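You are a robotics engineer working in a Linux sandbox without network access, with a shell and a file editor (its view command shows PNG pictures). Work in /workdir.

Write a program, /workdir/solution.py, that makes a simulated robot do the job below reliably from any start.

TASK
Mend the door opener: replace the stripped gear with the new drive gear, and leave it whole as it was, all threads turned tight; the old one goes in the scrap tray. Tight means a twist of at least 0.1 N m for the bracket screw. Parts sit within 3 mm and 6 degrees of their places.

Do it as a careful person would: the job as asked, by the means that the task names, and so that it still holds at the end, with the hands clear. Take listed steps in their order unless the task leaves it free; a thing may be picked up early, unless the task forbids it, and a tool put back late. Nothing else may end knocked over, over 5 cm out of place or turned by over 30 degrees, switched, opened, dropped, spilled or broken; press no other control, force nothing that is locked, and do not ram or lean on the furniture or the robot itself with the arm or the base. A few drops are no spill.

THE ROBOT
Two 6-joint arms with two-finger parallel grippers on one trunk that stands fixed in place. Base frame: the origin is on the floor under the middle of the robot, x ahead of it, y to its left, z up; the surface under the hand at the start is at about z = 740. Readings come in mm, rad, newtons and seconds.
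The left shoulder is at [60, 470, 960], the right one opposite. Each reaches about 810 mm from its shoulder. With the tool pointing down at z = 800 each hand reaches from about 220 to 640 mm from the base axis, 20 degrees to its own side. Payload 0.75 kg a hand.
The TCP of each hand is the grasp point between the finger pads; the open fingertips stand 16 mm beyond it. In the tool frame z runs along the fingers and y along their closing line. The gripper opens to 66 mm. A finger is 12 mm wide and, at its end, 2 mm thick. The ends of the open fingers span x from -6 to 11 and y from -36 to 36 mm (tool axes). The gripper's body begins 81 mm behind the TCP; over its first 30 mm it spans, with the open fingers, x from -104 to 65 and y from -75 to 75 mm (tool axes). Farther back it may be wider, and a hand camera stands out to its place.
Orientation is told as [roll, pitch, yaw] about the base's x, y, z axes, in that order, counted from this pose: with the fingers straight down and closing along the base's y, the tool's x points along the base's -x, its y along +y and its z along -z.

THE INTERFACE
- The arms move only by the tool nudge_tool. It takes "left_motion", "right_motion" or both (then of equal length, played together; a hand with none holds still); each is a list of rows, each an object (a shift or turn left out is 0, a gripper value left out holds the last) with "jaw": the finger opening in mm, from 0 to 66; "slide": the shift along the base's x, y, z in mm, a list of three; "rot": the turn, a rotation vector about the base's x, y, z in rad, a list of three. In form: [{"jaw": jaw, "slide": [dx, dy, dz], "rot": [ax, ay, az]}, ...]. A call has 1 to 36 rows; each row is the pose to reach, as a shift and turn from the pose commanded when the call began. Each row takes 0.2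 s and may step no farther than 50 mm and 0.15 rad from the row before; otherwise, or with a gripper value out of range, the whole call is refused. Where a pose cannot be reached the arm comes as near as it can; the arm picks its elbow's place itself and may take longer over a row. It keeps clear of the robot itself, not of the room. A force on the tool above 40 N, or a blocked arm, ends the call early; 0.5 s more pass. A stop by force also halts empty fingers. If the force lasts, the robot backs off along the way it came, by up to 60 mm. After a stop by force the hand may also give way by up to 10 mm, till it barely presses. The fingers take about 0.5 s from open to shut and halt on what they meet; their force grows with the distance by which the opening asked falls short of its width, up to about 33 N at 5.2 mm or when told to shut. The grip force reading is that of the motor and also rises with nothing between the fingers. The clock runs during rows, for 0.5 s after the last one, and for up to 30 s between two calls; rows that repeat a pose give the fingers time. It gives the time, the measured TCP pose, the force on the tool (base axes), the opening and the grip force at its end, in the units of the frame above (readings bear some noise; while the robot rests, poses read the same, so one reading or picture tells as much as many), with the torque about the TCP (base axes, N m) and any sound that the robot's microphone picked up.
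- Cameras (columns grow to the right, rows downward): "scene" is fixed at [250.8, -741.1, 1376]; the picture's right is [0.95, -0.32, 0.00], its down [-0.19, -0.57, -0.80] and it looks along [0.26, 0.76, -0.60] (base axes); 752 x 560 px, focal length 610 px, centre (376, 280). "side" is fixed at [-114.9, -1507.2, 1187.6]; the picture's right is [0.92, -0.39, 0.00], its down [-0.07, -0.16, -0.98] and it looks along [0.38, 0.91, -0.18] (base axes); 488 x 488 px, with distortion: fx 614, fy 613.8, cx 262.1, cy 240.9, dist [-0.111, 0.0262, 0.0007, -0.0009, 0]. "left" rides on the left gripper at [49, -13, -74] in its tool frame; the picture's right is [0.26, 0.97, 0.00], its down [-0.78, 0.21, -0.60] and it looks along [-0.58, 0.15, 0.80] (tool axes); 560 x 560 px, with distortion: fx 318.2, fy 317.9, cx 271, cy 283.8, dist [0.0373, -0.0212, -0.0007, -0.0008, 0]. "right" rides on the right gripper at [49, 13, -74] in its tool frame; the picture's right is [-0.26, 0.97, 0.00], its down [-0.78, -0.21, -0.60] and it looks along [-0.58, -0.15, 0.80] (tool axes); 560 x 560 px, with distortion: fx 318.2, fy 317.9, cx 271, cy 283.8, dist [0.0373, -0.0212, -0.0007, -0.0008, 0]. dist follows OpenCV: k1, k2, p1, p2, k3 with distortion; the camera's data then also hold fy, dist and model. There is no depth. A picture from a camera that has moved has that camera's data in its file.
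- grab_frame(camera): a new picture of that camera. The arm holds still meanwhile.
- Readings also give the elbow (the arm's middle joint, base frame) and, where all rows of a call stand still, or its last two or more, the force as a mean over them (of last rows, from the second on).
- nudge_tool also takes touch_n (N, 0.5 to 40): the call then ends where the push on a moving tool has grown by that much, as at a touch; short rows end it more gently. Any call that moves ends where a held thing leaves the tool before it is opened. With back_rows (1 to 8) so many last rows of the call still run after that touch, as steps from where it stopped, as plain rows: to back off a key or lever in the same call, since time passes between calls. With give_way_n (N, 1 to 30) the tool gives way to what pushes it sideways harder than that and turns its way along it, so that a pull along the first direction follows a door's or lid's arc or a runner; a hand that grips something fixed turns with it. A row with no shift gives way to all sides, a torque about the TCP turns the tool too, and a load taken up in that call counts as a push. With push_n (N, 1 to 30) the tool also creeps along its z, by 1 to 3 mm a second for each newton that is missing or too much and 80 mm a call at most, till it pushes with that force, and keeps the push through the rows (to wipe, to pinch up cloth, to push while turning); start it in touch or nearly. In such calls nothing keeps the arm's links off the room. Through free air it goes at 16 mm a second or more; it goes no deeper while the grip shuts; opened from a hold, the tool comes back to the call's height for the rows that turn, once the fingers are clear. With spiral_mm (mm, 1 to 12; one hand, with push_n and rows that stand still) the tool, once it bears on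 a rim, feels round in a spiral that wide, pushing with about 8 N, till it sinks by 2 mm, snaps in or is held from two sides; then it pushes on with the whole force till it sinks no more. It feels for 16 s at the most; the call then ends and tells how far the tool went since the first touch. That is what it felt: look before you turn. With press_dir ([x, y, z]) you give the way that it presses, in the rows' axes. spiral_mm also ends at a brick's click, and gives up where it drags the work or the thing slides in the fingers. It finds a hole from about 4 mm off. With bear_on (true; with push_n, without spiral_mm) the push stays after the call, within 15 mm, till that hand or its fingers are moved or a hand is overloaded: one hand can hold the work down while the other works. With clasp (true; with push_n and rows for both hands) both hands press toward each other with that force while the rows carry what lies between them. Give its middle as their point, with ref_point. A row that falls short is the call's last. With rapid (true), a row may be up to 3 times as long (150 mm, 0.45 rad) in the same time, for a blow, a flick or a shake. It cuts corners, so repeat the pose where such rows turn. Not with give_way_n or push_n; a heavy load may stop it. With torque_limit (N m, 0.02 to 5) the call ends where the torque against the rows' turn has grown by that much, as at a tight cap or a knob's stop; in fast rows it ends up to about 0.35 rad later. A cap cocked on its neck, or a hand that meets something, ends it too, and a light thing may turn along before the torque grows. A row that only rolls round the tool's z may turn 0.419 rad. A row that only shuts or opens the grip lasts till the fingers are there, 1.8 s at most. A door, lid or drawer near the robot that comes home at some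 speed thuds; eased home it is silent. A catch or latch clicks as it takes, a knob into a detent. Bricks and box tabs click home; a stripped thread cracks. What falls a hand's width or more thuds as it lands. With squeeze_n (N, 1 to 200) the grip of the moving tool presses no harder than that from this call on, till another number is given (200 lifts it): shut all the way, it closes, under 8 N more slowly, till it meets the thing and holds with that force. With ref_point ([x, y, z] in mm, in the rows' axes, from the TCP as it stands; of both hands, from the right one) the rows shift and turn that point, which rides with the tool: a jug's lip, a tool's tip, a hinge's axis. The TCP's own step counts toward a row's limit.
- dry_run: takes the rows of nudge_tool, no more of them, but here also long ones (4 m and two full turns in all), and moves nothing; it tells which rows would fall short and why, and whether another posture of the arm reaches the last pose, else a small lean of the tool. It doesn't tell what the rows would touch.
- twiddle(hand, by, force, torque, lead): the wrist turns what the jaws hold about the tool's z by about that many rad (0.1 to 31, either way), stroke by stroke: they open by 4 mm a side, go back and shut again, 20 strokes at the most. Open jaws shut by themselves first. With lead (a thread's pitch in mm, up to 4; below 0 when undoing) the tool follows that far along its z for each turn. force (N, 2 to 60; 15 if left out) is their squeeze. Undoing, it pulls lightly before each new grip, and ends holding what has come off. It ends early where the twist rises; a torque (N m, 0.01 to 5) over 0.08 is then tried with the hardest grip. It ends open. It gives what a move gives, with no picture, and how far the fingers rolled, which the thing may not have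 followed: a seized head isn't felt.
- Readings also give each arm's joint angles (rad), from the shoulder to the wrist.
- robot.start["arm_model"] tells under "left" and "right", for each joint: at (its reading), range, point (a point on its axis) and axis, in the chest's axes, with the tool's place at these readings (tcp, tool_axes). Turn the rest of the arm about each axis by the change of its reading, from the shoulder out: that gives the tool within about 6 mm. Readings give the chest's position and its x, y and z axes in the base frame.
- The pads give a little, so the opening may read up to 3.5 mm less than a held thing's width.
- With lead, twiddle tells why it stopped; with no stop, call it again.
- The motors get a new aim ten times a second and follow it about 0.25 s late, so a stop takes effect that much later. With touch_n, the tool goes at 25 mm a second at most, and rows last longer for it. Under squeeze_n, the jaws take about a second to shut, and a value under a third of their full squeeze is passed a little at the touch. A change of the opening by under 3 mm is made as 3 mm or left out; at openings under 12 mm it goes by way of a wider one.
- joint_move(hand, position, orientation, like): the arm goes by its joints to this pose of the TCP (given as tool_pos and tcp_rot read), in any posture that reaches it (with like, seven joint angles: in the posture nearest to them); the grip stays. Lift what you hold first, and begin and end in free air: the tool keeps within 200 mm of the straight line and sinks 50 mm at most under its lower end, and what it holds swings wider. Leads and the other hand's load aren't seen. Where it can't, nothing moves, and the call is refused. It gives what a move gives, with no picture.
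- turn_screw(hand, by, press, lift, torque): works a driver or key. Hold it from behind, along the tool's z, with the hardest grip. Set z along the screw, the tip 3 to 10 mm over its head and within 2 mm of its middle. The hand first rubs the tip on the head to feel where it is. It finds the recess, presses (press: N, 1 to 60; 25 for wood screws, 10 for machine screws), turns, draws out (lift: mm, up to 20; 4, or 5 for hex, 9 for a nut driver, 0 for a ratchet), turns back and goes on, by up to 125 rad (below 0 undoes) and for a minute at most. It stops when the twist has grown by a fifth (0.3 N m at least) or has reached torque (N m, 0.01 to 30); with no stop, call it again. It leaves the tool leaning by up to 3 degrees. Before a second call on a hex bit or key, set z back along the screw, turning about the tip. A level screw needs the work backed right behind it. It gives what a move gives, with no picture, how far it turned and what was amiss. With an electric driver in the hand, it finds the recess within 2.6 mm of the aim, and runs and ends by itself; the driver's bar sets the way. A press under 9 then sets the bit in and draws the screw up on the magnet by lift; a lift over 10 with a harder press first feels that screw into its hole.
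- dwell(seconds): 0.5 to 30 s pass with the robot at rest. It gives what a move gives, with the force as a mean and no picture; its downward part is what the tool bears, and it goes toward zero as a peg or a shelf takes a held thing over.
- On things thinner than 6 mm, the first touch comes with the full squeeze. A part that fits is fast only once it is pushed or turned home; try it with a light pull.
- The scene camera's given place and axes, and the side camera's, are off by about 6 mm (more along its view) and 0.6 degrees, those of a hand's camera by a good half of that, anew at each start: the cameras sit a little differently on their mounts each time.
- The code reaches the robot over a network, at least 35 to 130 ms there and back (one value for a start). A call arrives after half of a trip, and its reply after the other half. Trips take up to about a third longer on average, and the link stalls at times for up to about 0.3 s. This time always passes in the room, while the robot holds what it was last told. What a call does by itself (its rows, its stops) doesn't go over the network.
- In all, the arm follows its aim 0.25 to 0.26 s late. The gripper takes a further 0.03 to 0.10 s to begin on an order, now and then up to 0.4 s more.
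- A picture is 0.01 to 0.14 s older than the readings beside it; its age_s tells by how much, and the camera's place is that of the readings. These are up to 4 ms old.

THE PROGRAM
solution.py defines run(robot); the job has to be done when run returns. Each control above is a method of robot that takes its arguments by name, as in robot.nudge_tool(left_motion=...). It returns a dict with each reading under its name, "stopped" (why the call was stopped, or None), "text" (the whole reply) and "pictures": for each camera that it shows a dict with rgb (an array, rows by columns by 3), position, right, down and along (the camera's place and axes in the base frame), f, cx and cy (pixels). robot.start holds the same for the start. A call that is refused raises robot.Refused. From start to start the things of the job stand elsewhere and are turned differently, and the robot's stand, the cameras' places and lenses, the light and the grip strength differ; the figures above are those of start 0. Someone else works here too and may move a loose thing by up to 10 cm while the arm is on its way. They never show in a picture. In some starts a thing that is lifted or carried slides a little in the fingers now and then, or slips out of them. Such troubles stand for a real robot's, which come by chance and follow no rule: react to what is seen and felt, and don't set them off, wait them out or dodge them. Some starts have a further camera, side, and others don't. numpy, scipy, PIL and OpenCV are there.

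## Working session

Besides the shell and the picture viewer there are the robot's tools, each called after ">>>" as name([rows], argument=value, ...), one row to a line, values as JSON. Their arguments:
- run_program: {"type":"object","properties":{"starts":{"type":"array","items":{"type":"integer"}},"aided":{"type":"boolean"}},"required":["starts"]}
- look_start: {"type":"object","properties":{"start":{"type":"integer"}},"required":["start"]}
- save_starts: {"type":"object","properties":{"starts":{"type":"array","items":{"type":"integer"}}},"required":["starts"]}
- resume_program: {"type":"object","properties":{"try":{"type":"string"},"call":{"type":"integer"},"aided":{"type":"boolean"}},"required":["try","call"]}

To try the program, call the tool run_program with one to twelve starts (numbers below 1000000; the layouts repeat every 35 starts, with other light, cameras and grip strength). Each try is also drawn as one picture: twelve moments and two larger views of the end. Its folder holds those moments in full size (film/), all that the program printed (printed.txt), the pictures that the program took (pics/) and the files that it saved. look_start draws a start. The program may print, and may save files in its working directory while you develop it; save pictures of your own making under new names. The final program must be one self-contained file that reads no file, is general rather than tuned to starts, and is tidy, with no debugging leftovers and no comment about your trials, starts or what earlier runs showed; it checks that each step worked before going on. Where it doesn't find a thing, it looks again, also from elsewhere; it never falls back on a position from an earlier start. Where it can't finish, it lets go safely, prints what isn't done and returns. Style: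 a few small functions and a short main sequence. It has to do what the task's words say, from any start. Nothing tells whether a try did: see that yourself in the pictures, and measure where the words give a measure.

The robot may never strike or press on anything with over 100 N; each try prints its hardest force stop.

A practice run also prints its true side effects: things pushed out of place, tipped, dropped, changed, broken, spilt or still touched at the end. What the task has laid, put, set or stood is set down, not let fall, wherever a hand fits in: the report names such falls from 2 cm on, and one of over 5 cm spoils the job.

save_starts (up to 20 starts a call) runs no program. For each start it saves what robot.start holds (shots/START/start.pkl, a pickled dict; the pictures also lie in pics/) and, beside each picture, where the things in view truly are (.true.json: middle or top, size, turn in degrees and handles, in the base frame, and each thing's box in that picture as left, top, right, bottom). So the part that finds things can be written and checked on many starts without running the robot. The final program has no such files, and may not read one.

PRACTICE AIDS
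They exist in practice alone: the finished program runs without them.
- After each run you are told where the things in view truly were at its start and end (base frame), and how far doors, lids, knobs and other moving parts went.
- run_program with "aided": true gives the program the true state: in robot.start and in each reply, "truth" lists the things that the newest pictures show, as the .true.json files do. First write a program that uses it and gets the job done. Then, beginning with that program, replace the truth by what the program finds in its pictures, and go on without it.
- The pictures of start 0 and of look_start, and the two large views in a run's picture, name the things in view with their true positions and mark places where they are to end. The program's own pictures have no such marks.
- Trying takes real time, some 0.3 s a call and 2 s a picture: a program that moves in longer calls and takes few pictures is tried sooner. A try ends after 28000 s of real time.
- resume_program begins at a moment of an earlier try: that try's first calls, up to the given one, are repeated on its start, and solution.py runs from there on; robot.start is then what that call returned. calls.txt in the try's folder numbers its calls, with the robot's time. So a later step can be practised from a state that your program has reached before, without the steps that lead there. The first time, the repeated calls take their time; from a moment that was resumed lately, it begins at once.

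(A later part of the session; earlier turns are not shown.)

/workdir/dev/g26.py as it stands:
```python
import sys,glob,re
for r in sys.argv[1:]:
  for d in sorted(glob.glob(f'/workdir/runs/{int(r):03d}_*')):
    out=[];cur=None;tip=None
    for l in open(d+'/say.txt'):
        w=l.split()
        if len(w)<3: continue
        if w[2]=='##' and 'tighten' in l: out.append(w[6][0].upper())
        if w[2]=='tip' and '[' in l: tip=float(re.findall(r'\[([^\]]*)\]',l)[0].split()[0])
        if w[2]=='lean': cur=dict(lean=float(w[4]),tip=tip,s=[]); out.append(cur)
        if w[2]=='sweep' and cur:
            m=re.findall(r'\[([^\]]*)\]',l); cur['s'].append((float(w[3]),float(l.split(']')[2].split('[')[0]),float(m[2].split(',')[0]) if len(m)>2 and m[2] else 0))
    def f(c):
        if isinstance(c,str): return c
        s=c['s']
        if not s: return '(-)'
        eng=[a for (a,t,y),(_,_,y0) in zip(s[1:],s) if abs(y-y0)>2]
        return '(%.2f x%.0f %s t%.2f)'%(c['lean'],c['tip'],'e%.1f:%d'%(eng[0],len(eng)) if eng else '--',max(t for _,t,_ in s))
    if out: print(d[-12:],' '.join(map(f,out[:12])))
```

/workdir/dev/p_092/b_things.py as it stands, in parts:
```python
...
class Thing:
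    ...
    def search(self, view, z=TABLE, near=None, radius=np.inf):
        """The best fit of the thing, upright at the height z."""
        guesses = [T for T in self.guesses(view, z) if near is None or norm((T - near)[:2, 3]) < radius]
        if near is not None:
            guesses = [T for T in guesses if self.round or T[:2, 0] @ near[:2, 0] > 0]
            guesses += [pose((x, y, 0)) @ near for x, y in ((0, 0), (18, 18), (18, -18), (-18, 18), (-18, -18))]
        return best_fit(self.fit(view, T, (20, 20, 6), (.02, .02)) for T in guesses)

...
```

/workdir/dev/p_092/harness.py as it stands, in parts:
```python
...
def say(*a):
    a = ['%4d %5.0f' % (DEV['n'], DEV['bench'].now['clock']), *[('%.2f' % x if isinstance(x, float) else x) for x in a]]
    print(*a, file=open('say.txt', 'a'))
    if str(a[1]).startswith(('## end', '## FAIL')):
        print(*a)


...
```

```bash
cd /workdir/dev; cat > m1.py <<'EOF'
import re,glob,sys,numpy as np
rows=[]
for d in sorted(glob.glob('/workdir/runs/0[789]*_start*')):
    n=int(d.split('/')[-1][:3])
    if n<79: continue
    try: L=open(d+'/say.txt').read().split('\n')
    except: continue
    step=None;heads=[]
    for i,l in enumerate(L):
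        m=re.search(r'## (\d+) ',l)
        if m: step=int(m.group(1))
        m=re.search(r'head \[\s*(\S+)\s+(\S+)\s+(\S+?)\s*\] (\S+) (\S+)',l)
        if m and step in (3,4,9,10):
            side=1 if step in (3,10) else -1
            tr=[re.search(r'screw \[(\S+), (\S+), (\S+)\]',x) for x in L[i+1:i+3]]
            tr=[[float(v) for v in t.groups()] for t in tr if t]
            if len(tr)==2:
                t=max(tr,key=lambda t:side*t[1])
                heads.append((step,float(m.group(3)),t[2]-811))
    for s in (3,4,9,10):
        h=[x for x in heads if x[0]==s][1::2]
        if h: rows.append((d.split('/')[-1],s,[(round(x[1],1),x[2]) for x in h]))
for s in (3,4,9,10):
    e0=[x[0]-x[1] for r in rows if r[1]==s for x in r[2] if x[1]==0]
    e6=[x[0]-x[1] for r in rows if r[1]==s for x in r[2] if x[1]==6]
    print(s,len(e0),np.percentile(e0,[0,2,10,50,90,98,100]).round(1),len(e6),np.percentile(e6,[0,2,10,50,90,98,100]).round(1))
d=[(r[2][-1][0]-r[2][-1][1])-(r[2][0][0]-r[2][0][1]) for r in rows if r[1] in (9,10) and r[2][-1][1]==0 and r[2][0][1]==6]
print(np.percentile(d,[0,2,10,50,90,98,100]).round(1))
for r in rows:
    if r[1] in (9,10) and (len(r[2])>3 or r[2][-1][1]>0): print(r)
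EOF
python3 m1.py; cat p/h_driver.py
```

```text
3 77 [-0.6 -0.5 -0.3  0.   0.2  0.4  0.5] 73 [-0.2 -0.2  0.   0.2  0.5  0.7  0.8]
4 86 [-0.2 -0.1  0.1  0.4  0.7  0.9  1.1] 93 [-3.7 -2.8 -0.4  0.4  1.2  1.4  1.8]
9 78 [-0.8 -0.3 -0.2  0.3  1.4  2.   2. ] 86 [-4.  -3.2 -1.8  0.4  1.1  1.2  1.8]
10 71 [-0.6 -0.6 -0.4  0.   0.5  0.8  1.3] 74 [-3.  -0.7 -0.2  0.3  1.   1.3  1.8]
[-1.6 -1.3 -0.8 -0.2  0.1  0.7  3.5]
('079_start350', 9, [(6.4, 6.0), (3.3, 3.0), (4.4, 3.0), (3.2, 3.0), (0.4, 0.0)])
('079_start351', 10, [(3.0, 6.0), (6.6, 6.0), (2.9, 3.0), (0.5, 0.0)])
('079_start352', 9, [(6.1, 6.0), (7.2, 6.0), (3.7, 2.0), (1.0, 0.0)])
('079_start353', 9, [(3.6, 6.0), (6.8, 6.0), (2.7, 2.0), (0.0, 0.0)])
('079_start355', 9, [(2.6, 2.0)])
('079_start357', 9, [(2.9, 3.0)])
('079_start361', 10, [(6.7, 6.0), (3.3, 3.0), (1.3, 0.0), (0.2, 0.0)])
('080_start365', 9, [(6.4, 6.0), (2.3, 3.0), (2.5, 3.0), (-0.1, 0.0)])
('080_start369', 9, [(4.2, 6.0), (5.0, 6.0), (4.4, 6.0), (4.0, 6.0), (4.0, 6.0), (4.5, 6.0), (5.4, 6.0), (5.4, 6.0), (4.3, 6.0), (2.5, 6.0), (4.2, 6.0), (2.0, 6.0), (4.2, 6.0), (3.0, 6.0)])
('080_start370', 9, [(3.2, -67.0), (2.9, -67.0), (3.3, -67.0), (3.0, -67.0), (3.3, -67.0), (3.1, -67.0), (3.2, -67.0), (3.0, -67.0), (3.5, -67.0), (3.2, -67.0), (3.1, -67.0), (2.9, -67.0), (3.5, -67.0), (3.2, -67.0)])
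('080_start371', 9, [(7.2, 6.0), (3.4, 3.0), (-0.3, 0.0), (-0.2, 0.0)])
('081_start381', 10, [(7.2, 6.0), (3.5, 3.0), (3.3, 3.0), (0.7, 0.0)])
('081_start383', 9, [(5.9, 6.0), (2.5, 3.0), (2.6, 3.0), (-0.2, 0.0)])
('082_start386', 10, [(6.3, 6.0), (2.9, 3.0), (2.4, 2.0), (0.1, 0.0)])
('082_start387', 9, [(6.9, 6.0), (4.9, 4.0), (5.2, 4.0), (4.9, 4.0), (4.1, 3.0), (3.7, 3.0), (0.7, 0.0)])
('082_start388', 9, [(6.2, 6.0), (3.3, 3.0), (1.2, 1.0), (-0.0, 0.0)])
('082_start392', 10, [(6.0, 6.0), (5.5, 5.0), (2.8, 3.0), (1.4, 1.0), (0.5, 0.0)])
('082_start393', 9, [(7.0, 6.0), (3.7, 3.0), (2.8, 2.0), (0.6, 0.0)])
('083_start385', 10, [(6.3, 6.0), (3.6, 3.0), (1.9, 2.0), (-0.0, 0.0)])
('083_start398', 9, [(6.4, 6.0), (3.0, 3.0), (1.3, 0.0), (0.4, 0.0)])
('083_start402', 10, [(2.4, 3.0)])
('087_start413', 10, [(6.0, 6.0), (1.9, 3.0), (0.7, 1.0)])
('092_start420', 9, [(6.7, 6.0), (3.0, 3.0), (1.1, 1.0)])
('092_start423', 10, [(7.1, 6.0), (1.3, 2.0), (2.2, 2.0), (1.8, 1.0), (-0.1, 0.0)])
('092_start424', 9, [(7.8, 6.0), (5.0, 3.0), (1.9, 0.0), (1.9, 0.0), (1.9, 0.0), (2.0, 0.0), (2.0, 0.0), (2.0, 0.0), (2.0, 0.0), (1.7, 0.0)])
('092_start427', 10, [(5.1, 6.0), (1.9, 3.0), (0.2, 1.0)])
('092_start428', 9, [(7.2, 6.0), (4.7, 3.0), (2.9, 2.0), (3.3, 2.0), (2.1, 1.0), (0.9, 0.0)])
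('092_start428', 10, [(6.4, 6.0), (2.9, 3.0), (1.1, 1.0)])
# ---------------------------------------------------------------- tightening with the screwdriver

HANDLE, SLEEVE, BIT, SLANT, SWEEP, TIGHT = 132, 189.3, 4.5, .43, .9, .27


def sight_driver(arm):
    """Look down on the block and note its place. Gives the screwdriver's axis if it stands there as expected."""
    block, driver = arm.bench.block, arm.bench.driver
    was = block.T
    arm.travel(arm.within_reach(was @ HOLSTER @ pose((0, 25, 260), pointing(0))))
    view = arm.view()
    T, good = block.search(view, TABLE, block.T, 130)
    say('block', gap_to(block.T, T)[:3], good); tell(arm.bench, 'screw block', 'screwdriver')  #D
    if good > .5:
        block.T = flat(T)
    else:
        arm.bench.find(block)
    driver.T = block.T @ HOLSTER
    ends = [P[:3, 3] - driver.T[:3, 3] for P in view.patches(yellow, driver.T[2, 3] + 195, (34, 34))]
    axis = min(ends, key=norm, default=np.full(3, 99))
    say('driver', axis)  #D
    if good < .5 or norm((block.T - was)[:2, 3]) > 25 or norm(axis[:2]) > 18:
        raise Missed('the screwdriver was not seen standing in its block')
    return axis


def take_driver(bench):
    """Draw the screwdriver out of its block, with the hand tilted against it. Gives the arm."""
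    arm, driver = bench.nearest(bench.driver.T), bench.driver
    arm.jaw(64, 1)
    axis, ahead = sight_driver(arm), heading(driver.T[:3, 3] - arm.shoulder)
    square = (heading(driver.T[:, 0]) - ahead + np.pi / 4) % (np.pi / 2) - np.pi / 4
    driver.T = pose(driver.T[:3, 3], turn(np.cross(UP, axis / norm(axis))) @ turn(UP * (ahead + square)))
    grip = pose(UP * HANDLE, pointing(0, SLANT)) @ pose((-2, 0, 0))
    hand = driver.T @ grip
    arm.go(raised(hand, 115))
    arm.go(hand, 12)
    arm.settle(hand, 1.5)
    arm.jaw(0, 3, squeeze_n=200)
    say('pinched', gap_to(hand, arm.true())[:3], arm.get('finger_gap'), arm.get('ft_force'))  #D
    driver.grip, driver.held = grip, inv(raised(grip, (arm.true() - hand)[2, 3]))
    arm.load, driver.places, driver.T, driver.collar = driver, [driver.T], None, None
    arm.go(raised(hand, 85), 8, free=False)
    say('lifted', gap_to(hand, arm.true())[:3], arm.get('finger_gap'), arm.get('ft_force'))  #D
    arm.check_grip()
    return arm


def dark_tip(views, u, span=36):
    """The upper end of the narrow patch near the pixel u that is dark in all these views, if there is one."""
    x, y = np.maximum(u - span, 0).astype(int)
    light = np.max([view.rgb[y:y + 2 * span, x:x + 2 * span, :3].max(2) for view in views], 0)
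    sharp, soft = (cv2.GaussianBlur(light, (0, 0), sigma) for sigma in (1, 3))
    around = cv2.morphologyEx(soft, cv2.MORPH_CLOSE, np.ones((21, 21)))
    at = np.unravel_index(np.argmin(soft / around), soft.shape)
    _, labels = cv2.connectedComponents((sharp < .7 * sharp[at] + .3 * around[at]).astype(np.uint8))
    patch = np.argwhere(labels == labels[at])[:, ::-1]
    end = patch[patch[:, 1] < patch[0, 1] + 12]
    say('dark', end.mean(0) + (x, y), np.ptp(patch, axis=0), soft[at] / around[at])  #D
    return end.mean(0) + (x, y) if np.ptp(end[:, 0]) < 17 and end[0, 1] > max(at[0] - 12, 0) and soft[at] < .8 * around[at] else None


def collar_length(view, T):
    """The yellow collar's length in the picture: it grows as the screwdriver slants in the fingers."""
    u = np.linspace(*view.project(apply(T, [UP * 60, UP * HANDLE])), 800)
    yellowness = view.colour(u + np.array([[[-3, 0]], [[0, 0]], [[3, 0]]])).sum(0) @ [.5, .5, -1, 0]
    rise = yellowness[12:] - yellowness[:-12]
    return norm(view.ray(u[rise.argmax()]) - view.ray(u[rise.argmin()]))


def slide_of(view, T):
    """How far the screwdriver has slid down from the pose T, by the end of its sleeve near the picture's border."""
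    slides = np.arange(25, -25, -.25)
    u = view.project(apply(T, [[(-10, y, SLEEVE - slide) for slide in slides] for y in (-8.4, 8.4)]))
    r, g, b, _ = view.colour(u).mean(0).T
    slide = slides[np.argmax((b < .3 * (r + g) - 8) | (u[..., 1].min(0) > len(view.rgb)))]
    return slide if abs(slide) > 3 else 0


def sight_tip(arm, views):
    """Note how the screwdriver sits in the fingers: roughly by its handle, then by its tip if that is in the picture."""
    driver, view, tool = arm.load, views[-1], arm.true()
    slide, collar = slide_of(view, tool @ driver.held), collar_length(view, tool @ driver.held)
    swing = 3.7 * (collar + .003 * slide - driver.collar) if driver.collar else 0
    driver.held, driver.collar = about(PINCH, [0, swing, 0]) @ driver.held @ pose(-UP * slide), collar
    say('collar', driver.collar, slide, driver.held[:3, 3])  #D
    now, eye = tool @ driver.held, view.T[:3, 3]
    pinch, bit = apply(tool, PINCH), apply(now, UP * BIT)
    u = dark_tip(views, view.project(bit))
    if u is None:
        return view.project(bit)[1] < 10
    axis = pinch - eye - view.ray(u) * ((bit - eye) @ now[:3, 2]) / (view.ray(u) @ now[:3, 2])
    driver.held = inv(tool) @ about(pinch, np.cross((pinch - bit) / norm(pinch - bit), axis / norm(axis))) @ now
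    say('tip', driver.held[:3, 3], (arm.true() @ driver.held)[:3, 3]); tell(arm.bench, 'screwdriver')  #D
    return True


def hover(arm, T):
    """Hold the screwdriver at the pose T, having seen it against more than one background. Gives the last view."""
    views = []
    for shift in (14, 0, -14, 0):
        arm.travel(arm.within_reach(T @ pose((abs(shift) / 2, shift, abs(shift))) @ inv(arm.load.held), 2))
        views.append(arm.view())
        if not shift and sight_tip(arm, views):
            return views[-1]
    raise Missed('the tip of the screwdriver was not seen')


def pinpoint(view, E, p):
    """Where the view shows the small round mark E that should lie at the point p, and how well."""
    T, good, _ = best_fit(fit(view, E, pose(p), p, spread(4, 4, .1, .01, .01, .01), guess, (5, 3, 2, 2))
                          for guess in sweep(view, E, pose(p), 15, 2, 2) + [pose(p)])
    say('pinpoint', T[:3, 3] - p, good)  #D
    return T[:3, 3], good


def driving(arm, head, angle, height):
    """The screwdriver's pose over a head, leaning outward no more than the arm's reach needs."""
    for tilt in np.arange(0, .33, .01):
        T = pose(head, pointing(heading(head - arm.shoulder), tilt) @ DOWN) @ level((0, 0, 0), angle)
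        if norm(arm.stretch(T @ inv(arm.load.held))) < 592:
            break
    return T @ pose(UP * height)


def drive(arm, head):
    """Bear down on a head and swing the hand round the tip. Tells whether the screw came tight."""
    driver, twists, trim = arm.load, [0], np.zeros(3)
    for angle in np.arange(SWEEP, -SWEEP - .4, -.11):
        trim[2] = max((arm.true() @ driver.held)[2, 3] - head[2], -4)
        T = driving(arm, head + trim, angle, 0)
        arm.go(T @ inv(driver.held), free=False, bear=.025 + .04 * max(twists[-1], 0))
        arm.check_grip()
        trim[:2] += .4 * (head - (arm.true() @ driver.held)[:3, 3])[:2]
        twists.append(arm.get('moment') @ T[:3, 2])
        say('  sweep', angle, (arm.true() @ driver.held)[:3, 3] - head, arm.get('ft_force') @ T[:3, :3], twists[-1], [t['yaw'] for t in DEV.get('truth', []) if t['name'] == 'bracket screw' and abs(t['centre'][1] - head[1]) < 30])  #D
        tight = min(twists[-2:]) > TIGHT or twists[-1] > 1.6 * TIGHT
        if tight or angle < -SWEEP and twists[-1] < TIGHT / 2:
            break
    for height in range(20, 70, 10):
        arm.go(raised(driving(arm, head, angle + .08, 0), height) @ inv(driver.held), 6, free=False)
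        say('  out', (arm.true() @ driver.held)[:3, 3] - head)  #D
        if (arm.true() @ driver.held)[2, 3] > head[2] + 10:
            return tight
    raise Failed('the screwdriver is caught in a screw')


def tighten(bench, name):
    """Tighten a screw with the screwdriver, which is gripped anew when it has turned in the fingers."""
    driver, place = bench.driver, apply(bench.opener.T, SCREWS[name])
    for shift in 3 * SHIFTS:
        if bench.holder() and abs(lean(driver.held) - SLANT) > .11:
            return_driver(bench)
        arm = bench.holder() or take_driver(bench)
        view = hover(arm, driving(arm, apply(bench.opener.T, SCREWS['right']), SWEEP, 22))
        if name != 'right':
            arm.travel(driving(arm, place, SWEEP, 22) @ inv(driver.held))
            view = arm.view()
        head, good = pinpoint(view, HEAD, place)
        head = (head if good > .6 else place) + shift
        say('lean', lean(driving(arm, head, SWEEP, 0)), lean(driving(arm, head, 0, 0)))  #D
        arm.go(driving(arm, head, SWEEP, 14) @ inv(driver.held))
        arm.land(driver.held[:3, 3], head, 4.5, 4)
        if drive(arm, head):
            return
    raise Failed(f'the {name} screw does not come tight')


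def stand_driver(arm):
    """Lower the screwdriver into its hole and let go."""
    block, driver = arm.bench.block, arm.load
    yaw = heading(driver.places[0][:, 0])
    view = hover(arm, level(apply(block.T @ HOLSTER, UP * 92), yaw) @ pose((-30 - 6 * driver.misses, 18 + 2 * driver.misses, 0)))
    T, good = best_fit(block.fit(view, guess, (5, 5, 2), (.01, .01)) for guess in [block.T, *sweep(view, block.edges, block.T, 60)])
    say('block', gap_to(block.T, T)[:3], good)  #D
    hole, clear = pinpoint(view, HOLE, apply(flat(T) @ HOLSTER, UP * 65))
    if min(good / .2, clear / .5) < 1:
        raise Missed('the hole in the screwdriver block was not seen')
    block.T = flat(T)
    hand = level(hole - UP * 65, yaw) @ inv(driver.held)
    arm.go(raised(hand, 82))
    arm.land(driver.held[:3, 3], hole + SHIFTS[driver.misses % 6], 6, 8)
    arm.ease(hand, -1)
    arm.press(hand, 5)
    say('stood', gap_to(hand, arm.true())[:3], arm.get('ft_force'))  #D
    if not -10 < arm.true()[2, 3] - hand[2, 3] < 15:
        arm.go(raised(hand, 90), 8, free=False)
        raise Missed('the screwdriver does not go into its block')
    arm.jaw(60)
    arm.load, driver.T = None, hand @ driver.held
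    arm.go(raised(arm.true(), 115), 15, free=False)


def return_driver(bench):
    if bench.holder():
        stand_driver(bench.holder())
    sight_driver(bench.working)
```

```bash
cd /workdir/runs; for s in 420:9 427:10 428:9 428:10; do st=${s%:*}; k=${s#*:}; echo "== $s"; awk -v k=$k '/## /{on=($4==k)} on' 092_start$st/say.txt | grep -E "stroke|head|STOPP" | cut -c1-170; done
```

```text
== 420:9
 514   850   head [-0.63  0.02  5.31] 1.00 True
 517   853   head [-0.32 -0.59  6.65] 1.00 True
 529   873   stroke [ 0.74 -0.58 -0.43] [ 0.66 -0.02 -0.64] [-0.1 -0.4 11.4] 9.9
 539   891   stroke [-0.01 -0.9  -0.33] [ 0.46 -0.85 -0.75] [-0.7 -0.8 10.1] 9.9
 549   909   stroke [ 1.23 -0.27 -0.52] [ 0.67  0.52 -0.52] [-7.7 -8.2  7.1] 9.9
 558   926   stroke [ 0.54 -0.8   1.33] [ 0.38 -0.73 -0.48] [-4.8 -4.9  6.9] 9.9
 563   933   head [-0.5  -0.2   1.97] 1.00 True
 566   936   head [-0.28 -0.65  2.99] 1.00 True
 578   956   stroke [ 0.38 -0.82 -0.76] [ 0.3  -0.92 -0.56] [-0.6 -1.4 14. ] 9.9
 587   974   stroke [ 0.62 -0.37 -0.56] [ 0.58 -0.34 -0.55] [-7.2 -7.6 10.6] 9.9
 597   990   stroke [ 2.18  0.07 -0.66] [ 1.91 -2.98 -0.84] [-6.3 -7.7  5.2] 10.2
 604   996   head [-0.39 -0.36  0.63] 1.00 True
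 607  1000   head [-0.27 -0.51  1.07] 1.00 True
== 427:10
 660  1092   head [-0.43  0.67  5.33] 1.00 True
 663  1095   head [-0.18  0.63  5.11] 1.00 True
 674  1115   stroke [ 0.38 -0.2   2.61] [-0.83  1.38  0.1 ] [-10.7  11.1   2.3] 9.9
 682  1131   stroke [-0.01  0.48 -0.24] [-1.15  1.74 -0.12] [-2.9  2.6 11.4] 9.9
 691  1149   stroke [0.12 0.2  0.01] [-0.85  1.31 -0.09] [-7.6 10.7  2.8] 9.9
 699  1165   stroke [ 0.12 -0.24 -0.11] [-1.6   1.98 -0.03] [-8.  10.   6.8] 9.9
 704  1173   head [-0.77  0.72  2.77] 1.00 True
 707  1176   head [-0.16  0.8   1.91] 1.00 True
 714  1190   stroke [ 0.83 -0.5   4.69] [1.32 0.21 2.44] [-4.3  4.5  0.1] 9.5
 723  1205   stroke [-0.09  0.41 -0.17] [-1.03  0.21 -0.23] [-5.9  6.8  5.6] 9.9
 724  1207   stroke [-0.09  0.41 -0.17] [-0.83  1.94 -0.39] [-0.1  0.5 12.4] 10.3
 725  1209   stroke [-0.09  0.41 -0.17] [-1.98 -1.52 -0.29] [ 1.6 -0.9 11.2] 10.3
 726  1210   stroke [-0.09  0.41 -0.17] [-2.15  2.33 -0.12] [-0.6  0.9 12.7] 10.3
 733  1224   stroke [ 0.66 -0.49 -0.45] [-6.23 -3.38 -0.38] [-4.5  1.7 14.7] 9.5
 740  1231   head [-0.98  0.61  1.42] 1.00 True
 743  1235   head [-0.28  0.81  0.18] 1.00 True
== 428:9
 526   841   head [-0.09  0.67  6.08] 1.00 True
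 529   845   head [-0.71  0.49  7.19] 1.00 True
 543   867   stroke [-0.58 -1.1   1.07] [-0.77 -0.09  1.09] [-6.6  7.8  4.6] 9.9
 552   884   stroke [-0.74 -0.28  0.92] [-0.39 -0.11  1.01] [-5.5  5.8  5. ] 9.9
 561   901   stroke [-0.2  -1.44  1.2 ] [-1.36  0.38  1.  ] [-4.9  5.  10.6] 10.2
 570   917   stroke [-0.7  -0.13  0.96] [-0.18 -0.01  0.86] [ 2.3 -3.1  8.3] 9.9
 575   924   head [-0.18  0.63  3.75] 1.00 True
 578   928   head [-0.64  0.47  4.71] 1.00 True
 591   950   stroke [-0.71 -0.98  1.46] [-3.68  1.19  1.28] [-3.5  3.8 11.9] 9.9
 598   959   head [-0.81  0.68  1.83] 1.00 True
 601   962   head [-1.05  0.38  2.9 ] 1.00 True
 614   984 STOPPED stopped in row 10 (left hand): the force on the tool passed its limit at 46 N (the readings are from after the stop); the commanded pose is now the mea
 615   985   stroke [-0.4  -2.29  1.49] [-12.25   1.62   7.67] [-9.3  9.6 -0.2] 0.0
 622   992   head [-0.6   0.52  2.41] 1.00 True
 625   996   head [-1.08  0.4   3.27] 1.00 True
 642  1022   stroke [-0.81 -0.84  0.9 ] [-0.62  0.39  1.16] [ 1.9 -1.   7.8] 9.9
 651  1039   stroke [-0.74 -0.96  0.72] [-3.18  1.21  0.93] [-9.5  9.2  7.1] 9.9
 660  1053   stroke [-0.84 -1.14  0.96] [-7.6  -3.6   0.68] [-8.5  8.1  9.5] 9.9
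 667  1060   head [-0.78  0.52  1.42] 1.00 True
 670  1063   head [-0.75  0.22  2.12] 1.00 True
 683  1085   stroke [-1.14 -0.23  1.49] [-3.23  1.05  1.39] [-9.3 10.6  6. ] 9.5
 692  1100   stroke [-0.67 -0.99  1.4 ] [-7.41 -3.78  1.53] [-11.6  10.6   5.4] 9.2
 699  1106   head [-1.03  0.44  0.28] 1.00 True
 702  1109   head [-1.09  0.23  0.9 ] 1.00 True
== 428:10
 716  1127   head [ 0.5  -0.29  5.98] 1.00 True
 719  1131   head [-0.11 -0.29  6.41] 1.00 True
 733  1153   stroke [-0.46 -0.73 -0.03] [-0.74 -0.56  0.26] [-5.7  5.6  8.6] 9.9
 745  1173   stroke [-0.32 -1.29  0.09] [ 0.37 -0.85 -0.04] [-2.4  1.8  5.9] 9.9
 755  1191   stroke [-0.67 -0.53 -0.21] [ 0.08 -0.82 -0.02] [-4.8  3.4 11.5] 9.9
 764  1207   stroke [-0.49 -0.75 -0.16] [ 0.06 -0.76 -0.12] [-3.2  2.6  8.7] 9.9
 769  1214   head [ 0.3  -0.55  3.55] 1.00 True
 772  1218   head [ 0.22 -0.2   2.86] 1.00 True
 784  1237   stroke [-0.09 -0.19 -0.08] [ 0.02 -0.11  0.01] [-5.6  5.3 10.4] 9.9
 794  1255   stroke [-0.35 -0.02  0.05] [-0.27 -0.15  0.01] [-3.1  2.7 11.9] 9.9
 803  1270   stroke [-0.31 -0.25  0.04] [-2.81 -2.5  -0.06] [-6.7  4.9  6.4] 10.2
 810  1276   head [ 0.25 -0.66  2.08] 1.00 True
 813  1280   head [ 0.16 -0.17  1.06] 0.94 True
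```

```bash
cd /workdir/dev; cat p/c_arm.py
```

```text
# ---------------------------------------------------------------- the arms

TIPS = np.array([3.5, 0, 16])
FINGERS = np.array([(2, 28, 8, 9), (2, -28, 8, 9), (2, 0, 8, 9), (0, 38, -30, 22), (0, -38, -30, 22)], float)
BODY = np.array([(0, 50, -85, 28), (0, -50, -85, 28), (47, 0, -84, 25), (-80, 0, -105, 28), (-45, 0, -110, 28),
                 (0, 0, -135, 45), (0, 0, -195, 42)], float)


def finger_outline(gap):
    parts = []
    for s in (-1, 1):
        near, far = np.array([8.9, s * (gap / 2 + 1.3), 16]), np.array([-1.2, s * gap / 2, 16])
        back, flank = np.array([-14.7, s * 4.1, -40]), np.array([4., s * 9.05, -20])
        parts += [line(far + [1, 0, 0], far + [9, 0, 0], (0, -s, 0), -LIGHT, 0, .5),
                  line(far + .05 * back, far + .9 * back, (0, -s, 0), -LIGHT, 0, 2.5),
                  line(near + .1 * flank, near + .8 * flank, (1, 0, .5), -LIGHT, 0, 1.6)]
    return np.vstack(parts)


def finger_bulk(gap, side):
    corners = np.array([(-1.2, 0, 16), (8.9, 0, 16), (8.9, 1.5, 16), (-27, 7, -55), (17, 7, -55), (18, 24, -30),
                        (-20, 40, -45)])
    return (corners + [0, gap / 2, 0]) * [1, side, 1]


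class Arm:
    """An arm's model, that model's errors as learnt from pictures, and the arm's moves."""
    JOINTS = [0, 1, 3, 4, 5, 6]
    FRICTION = np.array([.003, .015, .003, .002, .002, .002])
    SLACK = np.array([0, 0, .35, .4, .8, 0])  # the share of a joint's lag that it makes up once the arm moves
    REACH, LOWEST = 592, 1.2

    def __init__(self, bench, name):
        self.bench, self.name, self.side = bench, name, 1 if name == 'left' else -1
        model, chest = bench.now['arm_model'][name], np.array(bench.now['chest position'])
        self.zero, axes, points = (np.array(model[key])[self.JOINTS] for key in ('at', 'axis', 'point'))
        self.axes, self.points = axes / norm(axes, axis=1)[:, None], points + chest
        self.rest = pose(model['tcp'] + chest, turn(turn_of(np.transpose(model['tool_axes']))))
        self.shoulder = self.points[1]
        self.picture = bench.now['pictures'][name]
        self.mount = inv(self.reading()) @ View(self.picture).T
        self.bias, self.doubt = np.zeros(9), spread(.02, .04, .04, .06, .05, .02, 10, 10, 4)
        self.sag, self.seen_at = np.array([0, .018, .006, 0, 0, 0]), self.joints()
        self.aim, self.load = None, None
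        self.home = pose((300, 400 * self.side, 1060), pointing(0))

    def get(self, key):
        return np.array(self.bench.now[f'{self.name}_{key}'])

    def joints(self):
        return self.get('joint angles')[self.JOINTS]

    def wrist(self):
        return self.joints()[5] * np.sign(self.axes[5] @ self.rest[:3, 2])

    def reading(self):
        return pose(self.get('tool_pos'), Rotation.from_euler('xyz', self.get('tcp_rot')).as_matrix() @ DOWN)

    def forward(self, q):
        """The model's tool pose and Jacobian at the joint angles q."""
        T, axes, points = np.eye(4), [], []
        for axis, point, R in zip(self.axes, self.points, turn(self.axes * (q - self.zero)[:, None])):
            axes.append(T[:3, :3] @ axis)
            points.append(apply(T, point))
            T = T @ pose(point - R @ point, R)
        T = T @ self.rest
        return T, np.vstack([np.cross(axes, T[:3, 3] - points).T, np.transpose(axes)])

    def reading_at(self, q):
        return self.forward(q)[0] @ inv(self.forward(self.joints())[0]) @ self.reading()

    @staticmethod
    def without(J, joint, gap):
        """The turns of the other joints that close the gap; the tool's lean gives way."""
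        weight = np.array([1, 1, 1, 30, 30, 30.])
        return np.linalg.lstsq(np.delete(J, joint, 1) * weight[:, None], gap * weight, rcond=None)[0]

    def joints_at(self, reading, q):
        T = reading @ inv(self.reading()) @ self.forward(self.joints())[0]
        for _ in range(60):
            now, J = self.forward(q)
            d = np.linalg.solve(J, gap_to(now, T))
            if q[2] + d[2] < .1:
                d = np.insert(self.without(J, 2, gap_to(now, T) - J[:, 2] * (.1 - q[2])), 2, .1 - q[2])
            q = q + d / max(1., abs(d).max() / .3)
            if abs(d).max() < 1e-5:
                break
        return q

    def true(self, q=None):
        """Where the tool really is at the joint readings q."""
        return pose(self.bias[6:]) @ self.reading_at((self.joints() if q is None else q) + self.bias[:6])

    def solve(self, T, q, shoulder=None):
        """Joint readings near q for the true pose T, if need be with the shoulder's angle given."""
        q = self.joints_at(pose(-self.bias[6:]) @ T, q + self.bias[:6]) - self.bias[:6]
        if shoulder is not None or q[1] > self.LOWEST:
            q[1] = shoulder or self.LOWEST
            for _ in range(4):
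                q += np.insert(self.without(self.forward(q + self.bias[:6])[1], 1, gap_to(self.true(q), T)), 1, 0)
        return q

    # seeing

    def calibrate(self, least):
        """Correct the camera's mount from the outline of the fingers."""
        view, E = View(self.bench.picture(self.name), self.mount), finger_outline(self.get('finger_gap'))
        T, good, _ = best_fit(fit(view, E, np.eye(4), PINCH, spread(5, 5, 5, .005, .005, .005), pose(p), (7, 5, 3, 2, 2), 4)
                              for p in itertools.product(range(-10, 11, 4), repeat=3))
        say('calibrate', self.name, T[:3, 3], good)  #D
        if good > least:
            self.mount = inv(T) @ self.mount
        return good > least

    def masked(self, tool, load):
        """The last picture as a view from this pose of the tool, less what the fingers and the load hide."""
        view = View(self.picture, tool @ self.mount)
        for side in (-1, 1):
            view = view.without(apply(tool, finger_bulk(self.get('finger_gap'), side)))
        return view.without(apply(tool @ load.held, load.hull)) if load else view

    def view(self, of_load=False):
        """A new picture. Where it shows the opener, that corrects the arm's model."""
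        self.picture, where = self.bench.picture(self.name), self.bench.opener.T
        blur = np.inf if where is None else self.locate(self.masked(self.true(), self.load), self.bench.landmarks(), where)
        view = self.masked(self.true(), None if of_load else self.load)
        view.located, view.sharp = blur < np.inf, blur < 1.2
        self.bench.note(self, view)  #D
        return view

    def locate(self, view, E, where):
        """Correct the model from the outline E, known to stand at where. Gives the doubt left about the hand's place."""
        q, tool = self.joints(), self.true()
        drift = .0005 + abs(q - self.seen_at)[[0, 1, 2, 2, 2, 5]] * [.012, .012, .012, .012, .012, .0024]
        doubt = self.doubt + spread(*drift, .2, .2, .2)
        H = np.hstack([self.forward(q + self.bias[:6])[1], np.eye(6)[:, :3]])
        S = H @ doubt @ H.T + spread(.1, .1, .1, .001, .001, .001)
        guesses = sweep(view, E, where, 60, 3, 4) if np.trace(S[:3, :3]) > 16 else []
        T, good, left = best_fit(fit(view, E, where, tool[:3, 3], S, guess) for guess in guesses + [where])
        target, gain = where @ inv(T) @ tool, doubt @ H.T @ inv(S)
        say('  locate', self.name, gap_to(tool, target)[:3], np.degrees(gap_to(tool, target)[3:]), good, np.sqrt(np.diag(left))[:3])  #D
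        if good < min(.42 + norm(gap_to(tool, target) * np.repeat([.015, 8], 3)), .75):
            return np.inf
        for _ in range(3):
            self.bias = self.bias + gain @ gap_to(self.true(), target)
        self.doubt, self.seen_at = doubt - gain @ (S - left) @ gain.T, q
        return np.sqrt(np.diag(left)[:2].max())

    # planning

    def stretch(self, T):
        """From the shoulder to the wrist."""
        return T[:3, 3] - 200 * T[:3, 2] - self.shoulder

    def twist(self, T):
        """The hand's yaw, counted from the arm's own heading."""
        return heading(turn(-UP * heading(self.stretch(T))) @ np.cross(T[:3, 1], UP))

    def between(self, A, B, shares):
        """Poses on the straight way from A to B, turning the way that the wrist can."""
        yaw = UP * (self.twist(B) - self.twist(A) + heading(self.stretch(B)) - heading(self.stretch(A)))
        rest = turn_of(turn(-yaw) @ B[:3, :3] @ A[:3, :3].T)
        return [pose(A[:3, 3] * (1 - s) + B[:3, 3] * s, turn(yaw * s) @ turn(rest * s) @ A[:3, :3]) for s in shares]

    def within_reach(self, T, spare=12):
        v = self.stretch(T)
        excess = 1 - np.sqrt((self.REACH - spare) ** 2 - v[2] ** 2) / norm(v[:2])
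        return pose(-max(excess, 0) * v * [1, 1, 0]) @ T

    def clearance(self, T, whole=True):
        """How far the forearm and the hand stay from all things; if whole, also the fingers and their load."""
        v = self.stretch(T)
        rise = UP - v * v[2] / (v @ v)
        elbow = v / 2 + rise / norm(rise) * np.sqrt(max(303 ** 2 - v @ v / 4, 0))
        balls = np.vstack([BODY, FINGERS]) if whole else BODY
        if whole and self.load:
            margin = np.full(len(self.load.bulk), self.load.askew * max(self.load.patch) / 4)
            balls = np.vstack([balls, np.c_[apply(self.load.held, self.load.bulk), margin]])
        P = np.vstack([apply(T, balls[:, :3]), self.shoulder + np.linspace(v, elbow, 7)])
        return (self.bench.distance(P, self.load) - np.r_[balls[:, 3], np.full(7, 32)]).min()

    def room(self, T, whole=True):
        return min(self.clearance(T, whole), 3 * (self.REACH - norm(self.stretch(T))), norm(T[:2, 3]) - 215)

    def over(self, T, least=30):
        """The lowest pose above T from which the hand can move sideways."""
        return next((raised(T, h) for h in range(least, 220, 5) if self.clearance(raised(T, h)) > 10), raised(T, least))

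    def route(self, A, B):
        """The lowest clear way from A to B. It may be as tight as an end is, but only close to that end."""
        def lift(T):
            enough = min(15, *(room - 1 + .25 * norm((T - P)[:2, 3]) for P, room in ends))
            heights = np.arange(0, max(1120 - T[2, 3], 1), 8)
            return next((h for h in heights if self.clearance(self.within_reach(raised(T, h))) > enough), heights[-1])

        ends, d = [(T, self.clearance(T)) for T in (A, B)], gap_to(A, self.between(A, B, [.5])[0])
        poses = self.between(A, B, np.linspace(0, 1, 3 + int(norm(d[:3]) / 7 + norm(d[3:]) / .08)))
        lifts, corners = maximum_filter1d([lift(T) for T in poses], 3), [0]
        while corners[-1] < len(poses) - 1:
            rises = lifts[corners[-1] + 1:] - lifts[corners[-1]]
            corners.append(len(poses) - 1 - np.argmax((rises / np.arange(1, len(rises) + 1))[::-1]))
        say('  route', self.name, A[:3, 3].round(), [raised(poses[k], lifts[k])[:3, 3].round() for k in corners if lifts[k]], B[:3, 3].round())  #D
        return [self.within_reach(raised(poses[k], lifts[k])) for k in corners if lifts[k]] + [B]

    # moving

    def sync(self):
        """Command the pose that the arm is in, so that the commanded pose is known."""
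        self.aim = self.reading_at(self.joints() - self.sag)
        self.bench.call('joint_move', hand=self.name, position=self.aim[:3, 3].tolist(),
                        orientation=Rotation.from_matrix(self.aim[:3, :3] @ DOWN).as_euler('xyz').tolist(),
                        like=np.insert(self.joints(), 2, 0).tolist())

    def send(self, steps, jaw=None, **options):
        """Play shifts and turns from the commanded pose. Tells whether they ran to their end."""
        grip = {} if jaw is None else {'jaw': jaw}
        rows = [dict(slide=d[:3].tolist(), rot=d[3:].tolist(), **grip) for d in steps]
        reply = self.bench.call('nudge_tool', **{self.name + '_motion': rows}, **options)
        stopped = reply['stopped'] or 'out of reach' in reply['text']
        self.aim = moved(self.aim, steps[-1])
        if stopped:
            say('STOPPED', stopped, self.true()[:3, 3], self.get('finger_gap'))  #D
            self.sync()
        return not stopped

    def go(self, T, step=25., stiff=False, free=True, bear=0.):
        """Move straight to the true pose T, leading each joint by its sag and friction, and the shoulder by bear."""
        start, now = self.joints(), self.true()
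        half = self.between(now, T, [.5])[0]
        bend = abs(self.solve(T, start)[2] - start[2])
        n = 1 + int(max(norm(gap_to(now, T)[:3]) / step, norm(gap_to(now, half)[3:]) / .055, bend / .06))
        shares = np.r_[.5, 1:n, n - .3, n - .08, n] / n if n > 1 else [1]
        aims, q, way = [], start, np.zeros(6)
        for P in self.between(now, T, shares):
            last, q = q, self.solve(P, q, start[1] if stiff else None)
            way = np.clip(way + (q - last) / .004, -1, 1)
            aims.append(self.reading_at(q - self.sag + self.FRICTION * way + [0, bear, 0, 0, 0, 0]))
        if not self.follow(aims + aims[-1:]):
            return False
        if free:
            off = self.joints() - self.joints_at(self.aim, self.joints())
            slid = (abs(way) == 1) & ((self.joints() - start) * way > .005)
            seen = np.where(slid, off + self.FRICTION * way, np.clip(self.sag, off - self.FRICTION, off + self.FRICTION))
            self.sag = self.sag + .3 * (seen - self.sag)
        return True

    def follow(self, aims):
        d = gap_to(self.aim, aims[0])
        n = int(max(norm(d[:3]) / 45, norm(d[3:]) / .14)) + 1
        aims = [moved(self.aim, d * k / n) for k in range(1, n)] + aims
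        return all(self.send([gap_to(self.aim, A) for A in aims[k:k + 24]]) for k in range(0, len(aims), 24))

    def settle(self, T, tolerance=1., tries=3):
        for _ in range(tries):
            d = gap_to(self.true(), T)
            if norm(d[:3] * [1, 1, .6]) > tolerance or norm(d[3:]) > .025:
                self.go(T, stiff=abs(self.solve(T, self.joints())[1] - self.joints()[1]) < .015)

    def travel(self, T):
        """Go to T round all that is known to stand in the way. The other arm makes room first."""
        for arm in self.bench.arms:
            if arm is not self and arm.true()[1, 3] * arm.side < 350:
                arm.travel_alone(arm.home)
        self.bench.working = self
        self.travel_alone(T)

    def travel_alone(self, T):
        for stop in self.route(self.true(), T):
            if not self.go(stop, 25 if self.load else 35):
                raise Missed(f'the {self.name} arm was stopped on its way')

    def roll(self, angle, sink=0):
        """Bear down by sink and turn the hand, while the wrist keeps the fingertips in place."""
        steps, wrist = [], apply(self.aim, (0, 0, -200))
        for a in np.linspace(0, angle, int(abs(angle) / .4) + 2):
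            T = self.aim @ level((0, 0, 0), a)
            swing = np.cross(apply(T, TIPS) - wrist, apply(self.aim, TIPS) - wrist) / 216 ** 2
            steps.append(gap_to(self.aim, raised(about(wrist, swing) @ T, -sink)))
        self.send(steps)

    def jaw(self, gap, rows=2, **options):
        return self.send([np.zeros(6)] * rows, gap, **options)

    def holds(self):
        return self.get('finger_gap') > self.load.width - 6

    def check_grip(self):
        if not self.holds():
            raise Missed(f'the {self.load.name} is not in the hand')

    def land(self, point, goal, clear, depth, tolerance=.5):
        """Sink by the shoulder alone while the wrist steers a point of the hand over the goal.

        The point stays clear above the goal until it is centred; then it is led to that depth below it.
        An early touch ends the move.
        """
        for left in range(20, -1, -1):
            q, tool, step = self.joints(), self.true(), np.zeros(6)
            J, aim = self.forward(q + self.bias[:6])[1], self.joints_at(self.aim, q)
            J = J[:3] + np.cross(J[3:].T, tool[:3, :3] @ point).T
            miss = goal - apply(tool, point) + np.r_[J[:2] @ (self.SLACK * (q - aim - self.sag)), 0]
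            say('    land', -miss)  #D
            centred = bool(not left or norm(miss[:2]) < tolerance and -miss[2] < clear + 1.5)
            step[1] = (miss[2] - depth if centred else np.clip(miss[2] + clear, -4, 0)) / J[2, 1]
            step[3:5] = np.linalg.solve(J[:2, 3:5], miss[:2] - .7 * J[:2, 1] * step[1] if centred else .8 * miss[:2])
            self.follow([self.reading_at(aim + step * share) for share in (.25, .5, .75) * centred + (1, 1, 1)])
            if self.load:
                self.check_grip()
            if centred or self.get('ft_force')[2] > 16:
                say('    landed', apply(self.true(), point) - goal, self.get('ft_force'), 20 - left)  #D
                return

    def rock(self, width):
        y = self.true()[:3, 1]
        self.send([np.r_[width * (np.cross(y, UP) * np.sin(a) + .4 * y * np.sin(2 * a)),
                         self.load.play * (UP * np.sin(2 * a) + .3 * y * np.sin(3 * a))]
                   for a in np.linspace(0, 2 * np.pi, 17)[1:]])

    def ease(self, T, way, rocks=6):
        """Go up (way 1) or down to T in short steps, and rock the load where it binds. Tells whether it got there."""
        stalls, left = 0, way * (T - self.true())[2, 3]
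        while left > 4.5 and stalls <= rocks and self.holds():
            self.go(raised(T, -way * max(left - 14, -3)), 5, free=False)
            say('   ease', gap_to(T, self.true())[:3], self.get('ft_force'))  #D
            if way * (T - self.true())[2, 3] > max(left - 4, 4.5):
                stalls += 1
                if stalls <= rocks:
                    self.rock(2 + .7 * stalls)
                    say('    rock', gap_to(T, self.true())[:3], self.get('ft_force'))  #D
            left = way * (T - self.true())[2, 3]
        self.check_grip()
        return left < 4.5

    def seek(self, T):
        """Push the load lightly down to T, feeling round for the way where it bears on a rim. Gives the way left."""
        stalls, left = 0, np.inf
        while left > 4.5 and stalls < 3 and self.get('finger_gap') > self.load.width - 2.5:
            reply = self.bench.call('nudge_tool', **{self.name + '_motion': [{}, {}]}, push_n=6, spiral_mm=5,
                                    press_dir=[0, 0, -1])
            say('   seek', gap_to(T, self.true())[:3], self.get('ft_force'), str(reply['stopped'])[29:90], reply.get('heard'))  #D
            self.sync()
            self.check_grip()
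            left, was = (self.true() - T)[2, 3], left
            stalls += left > was - 4
        return left

    def press(self, T, force):
        """Push down in small steps until the tool bears that force, something snaps home, or it is well below T."""
        for _ in range(force):
            if self.get('ft_force')[2] > force or 'snap' in self.bench.heard or (T - self.true())[2, 3] > 4:
                break
            self.send([np.r_[-3 * UP, 0, 0, 0]])
```

```bash
cd /workdir/dev; python3 g26.py 092 | cut -c1-200
```

```text
092_start419 R (0.00 x52 e0.3:5 t0.40) L (0.18 x51 e-0.3:5 t0.31)
092_start420 R (0.00 x55 e0.8:17 t0.10) (0.00 x57 e0.7:16 t0.12) (0.00 x58 e0.8:14 t0.38) L (0.00 x60 e-0.3:5 t0.46)
092_start421 R (0.00 x54 e0.6:6 t0.42) L (0.00 x52 e0.3:6 t0.42)
092_start422 R (0.00 x55 e-0.8:4 t0.39) L (0.20 x56 e-0.1:5 t0.35)
092_start423 R (0.00 x55 e-0.5:5 t0.09) (0.00 x55 e0.6:10 t0.39) L (0.17 x55 e0.0:7 t0.44)
092_start425 R (0.00 x57 e0.8:7 t0.42) L (0.00 x56 e-0.2:5 t0.35)
092_start426 R (0.00 x49 e-0.4:5 t0.39) L (0.00 x53 e-0.2:4 t0.29)
092_start427 R (0.00 x53 e-0.5:5 t0.45) L (0.00 x53 e-0.2:8 t0.08) (0.00 x53 e0.7:16 t0.09) (0.00 x53 e0.8:15 t0.08) (0.00 x54 e0.7:16 t0.07) (0.00 x53 e0.8:9 t0.34)
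092_start428 R (0.00 x55 e0.8:5 t0.38) L (0.22 x56 e0.6:15 t0.07) (0.22 x56 e0.6:15 t0.08) (0.22 x57 e0.3:3 t0.07) (0.21 x58 e0.3:13 t0.12) (0.23 x56 e-1.1:2 t0.32)
092_start429 R (0.00 x55 e-0.3:6 t0.38) L (0.00 x56 e-0.1:6 t0.46)
092_start430 R (0.00 x56 e0.6:4 t0.40) L (0.00 x56 e-0.3:5 t0.34)
```

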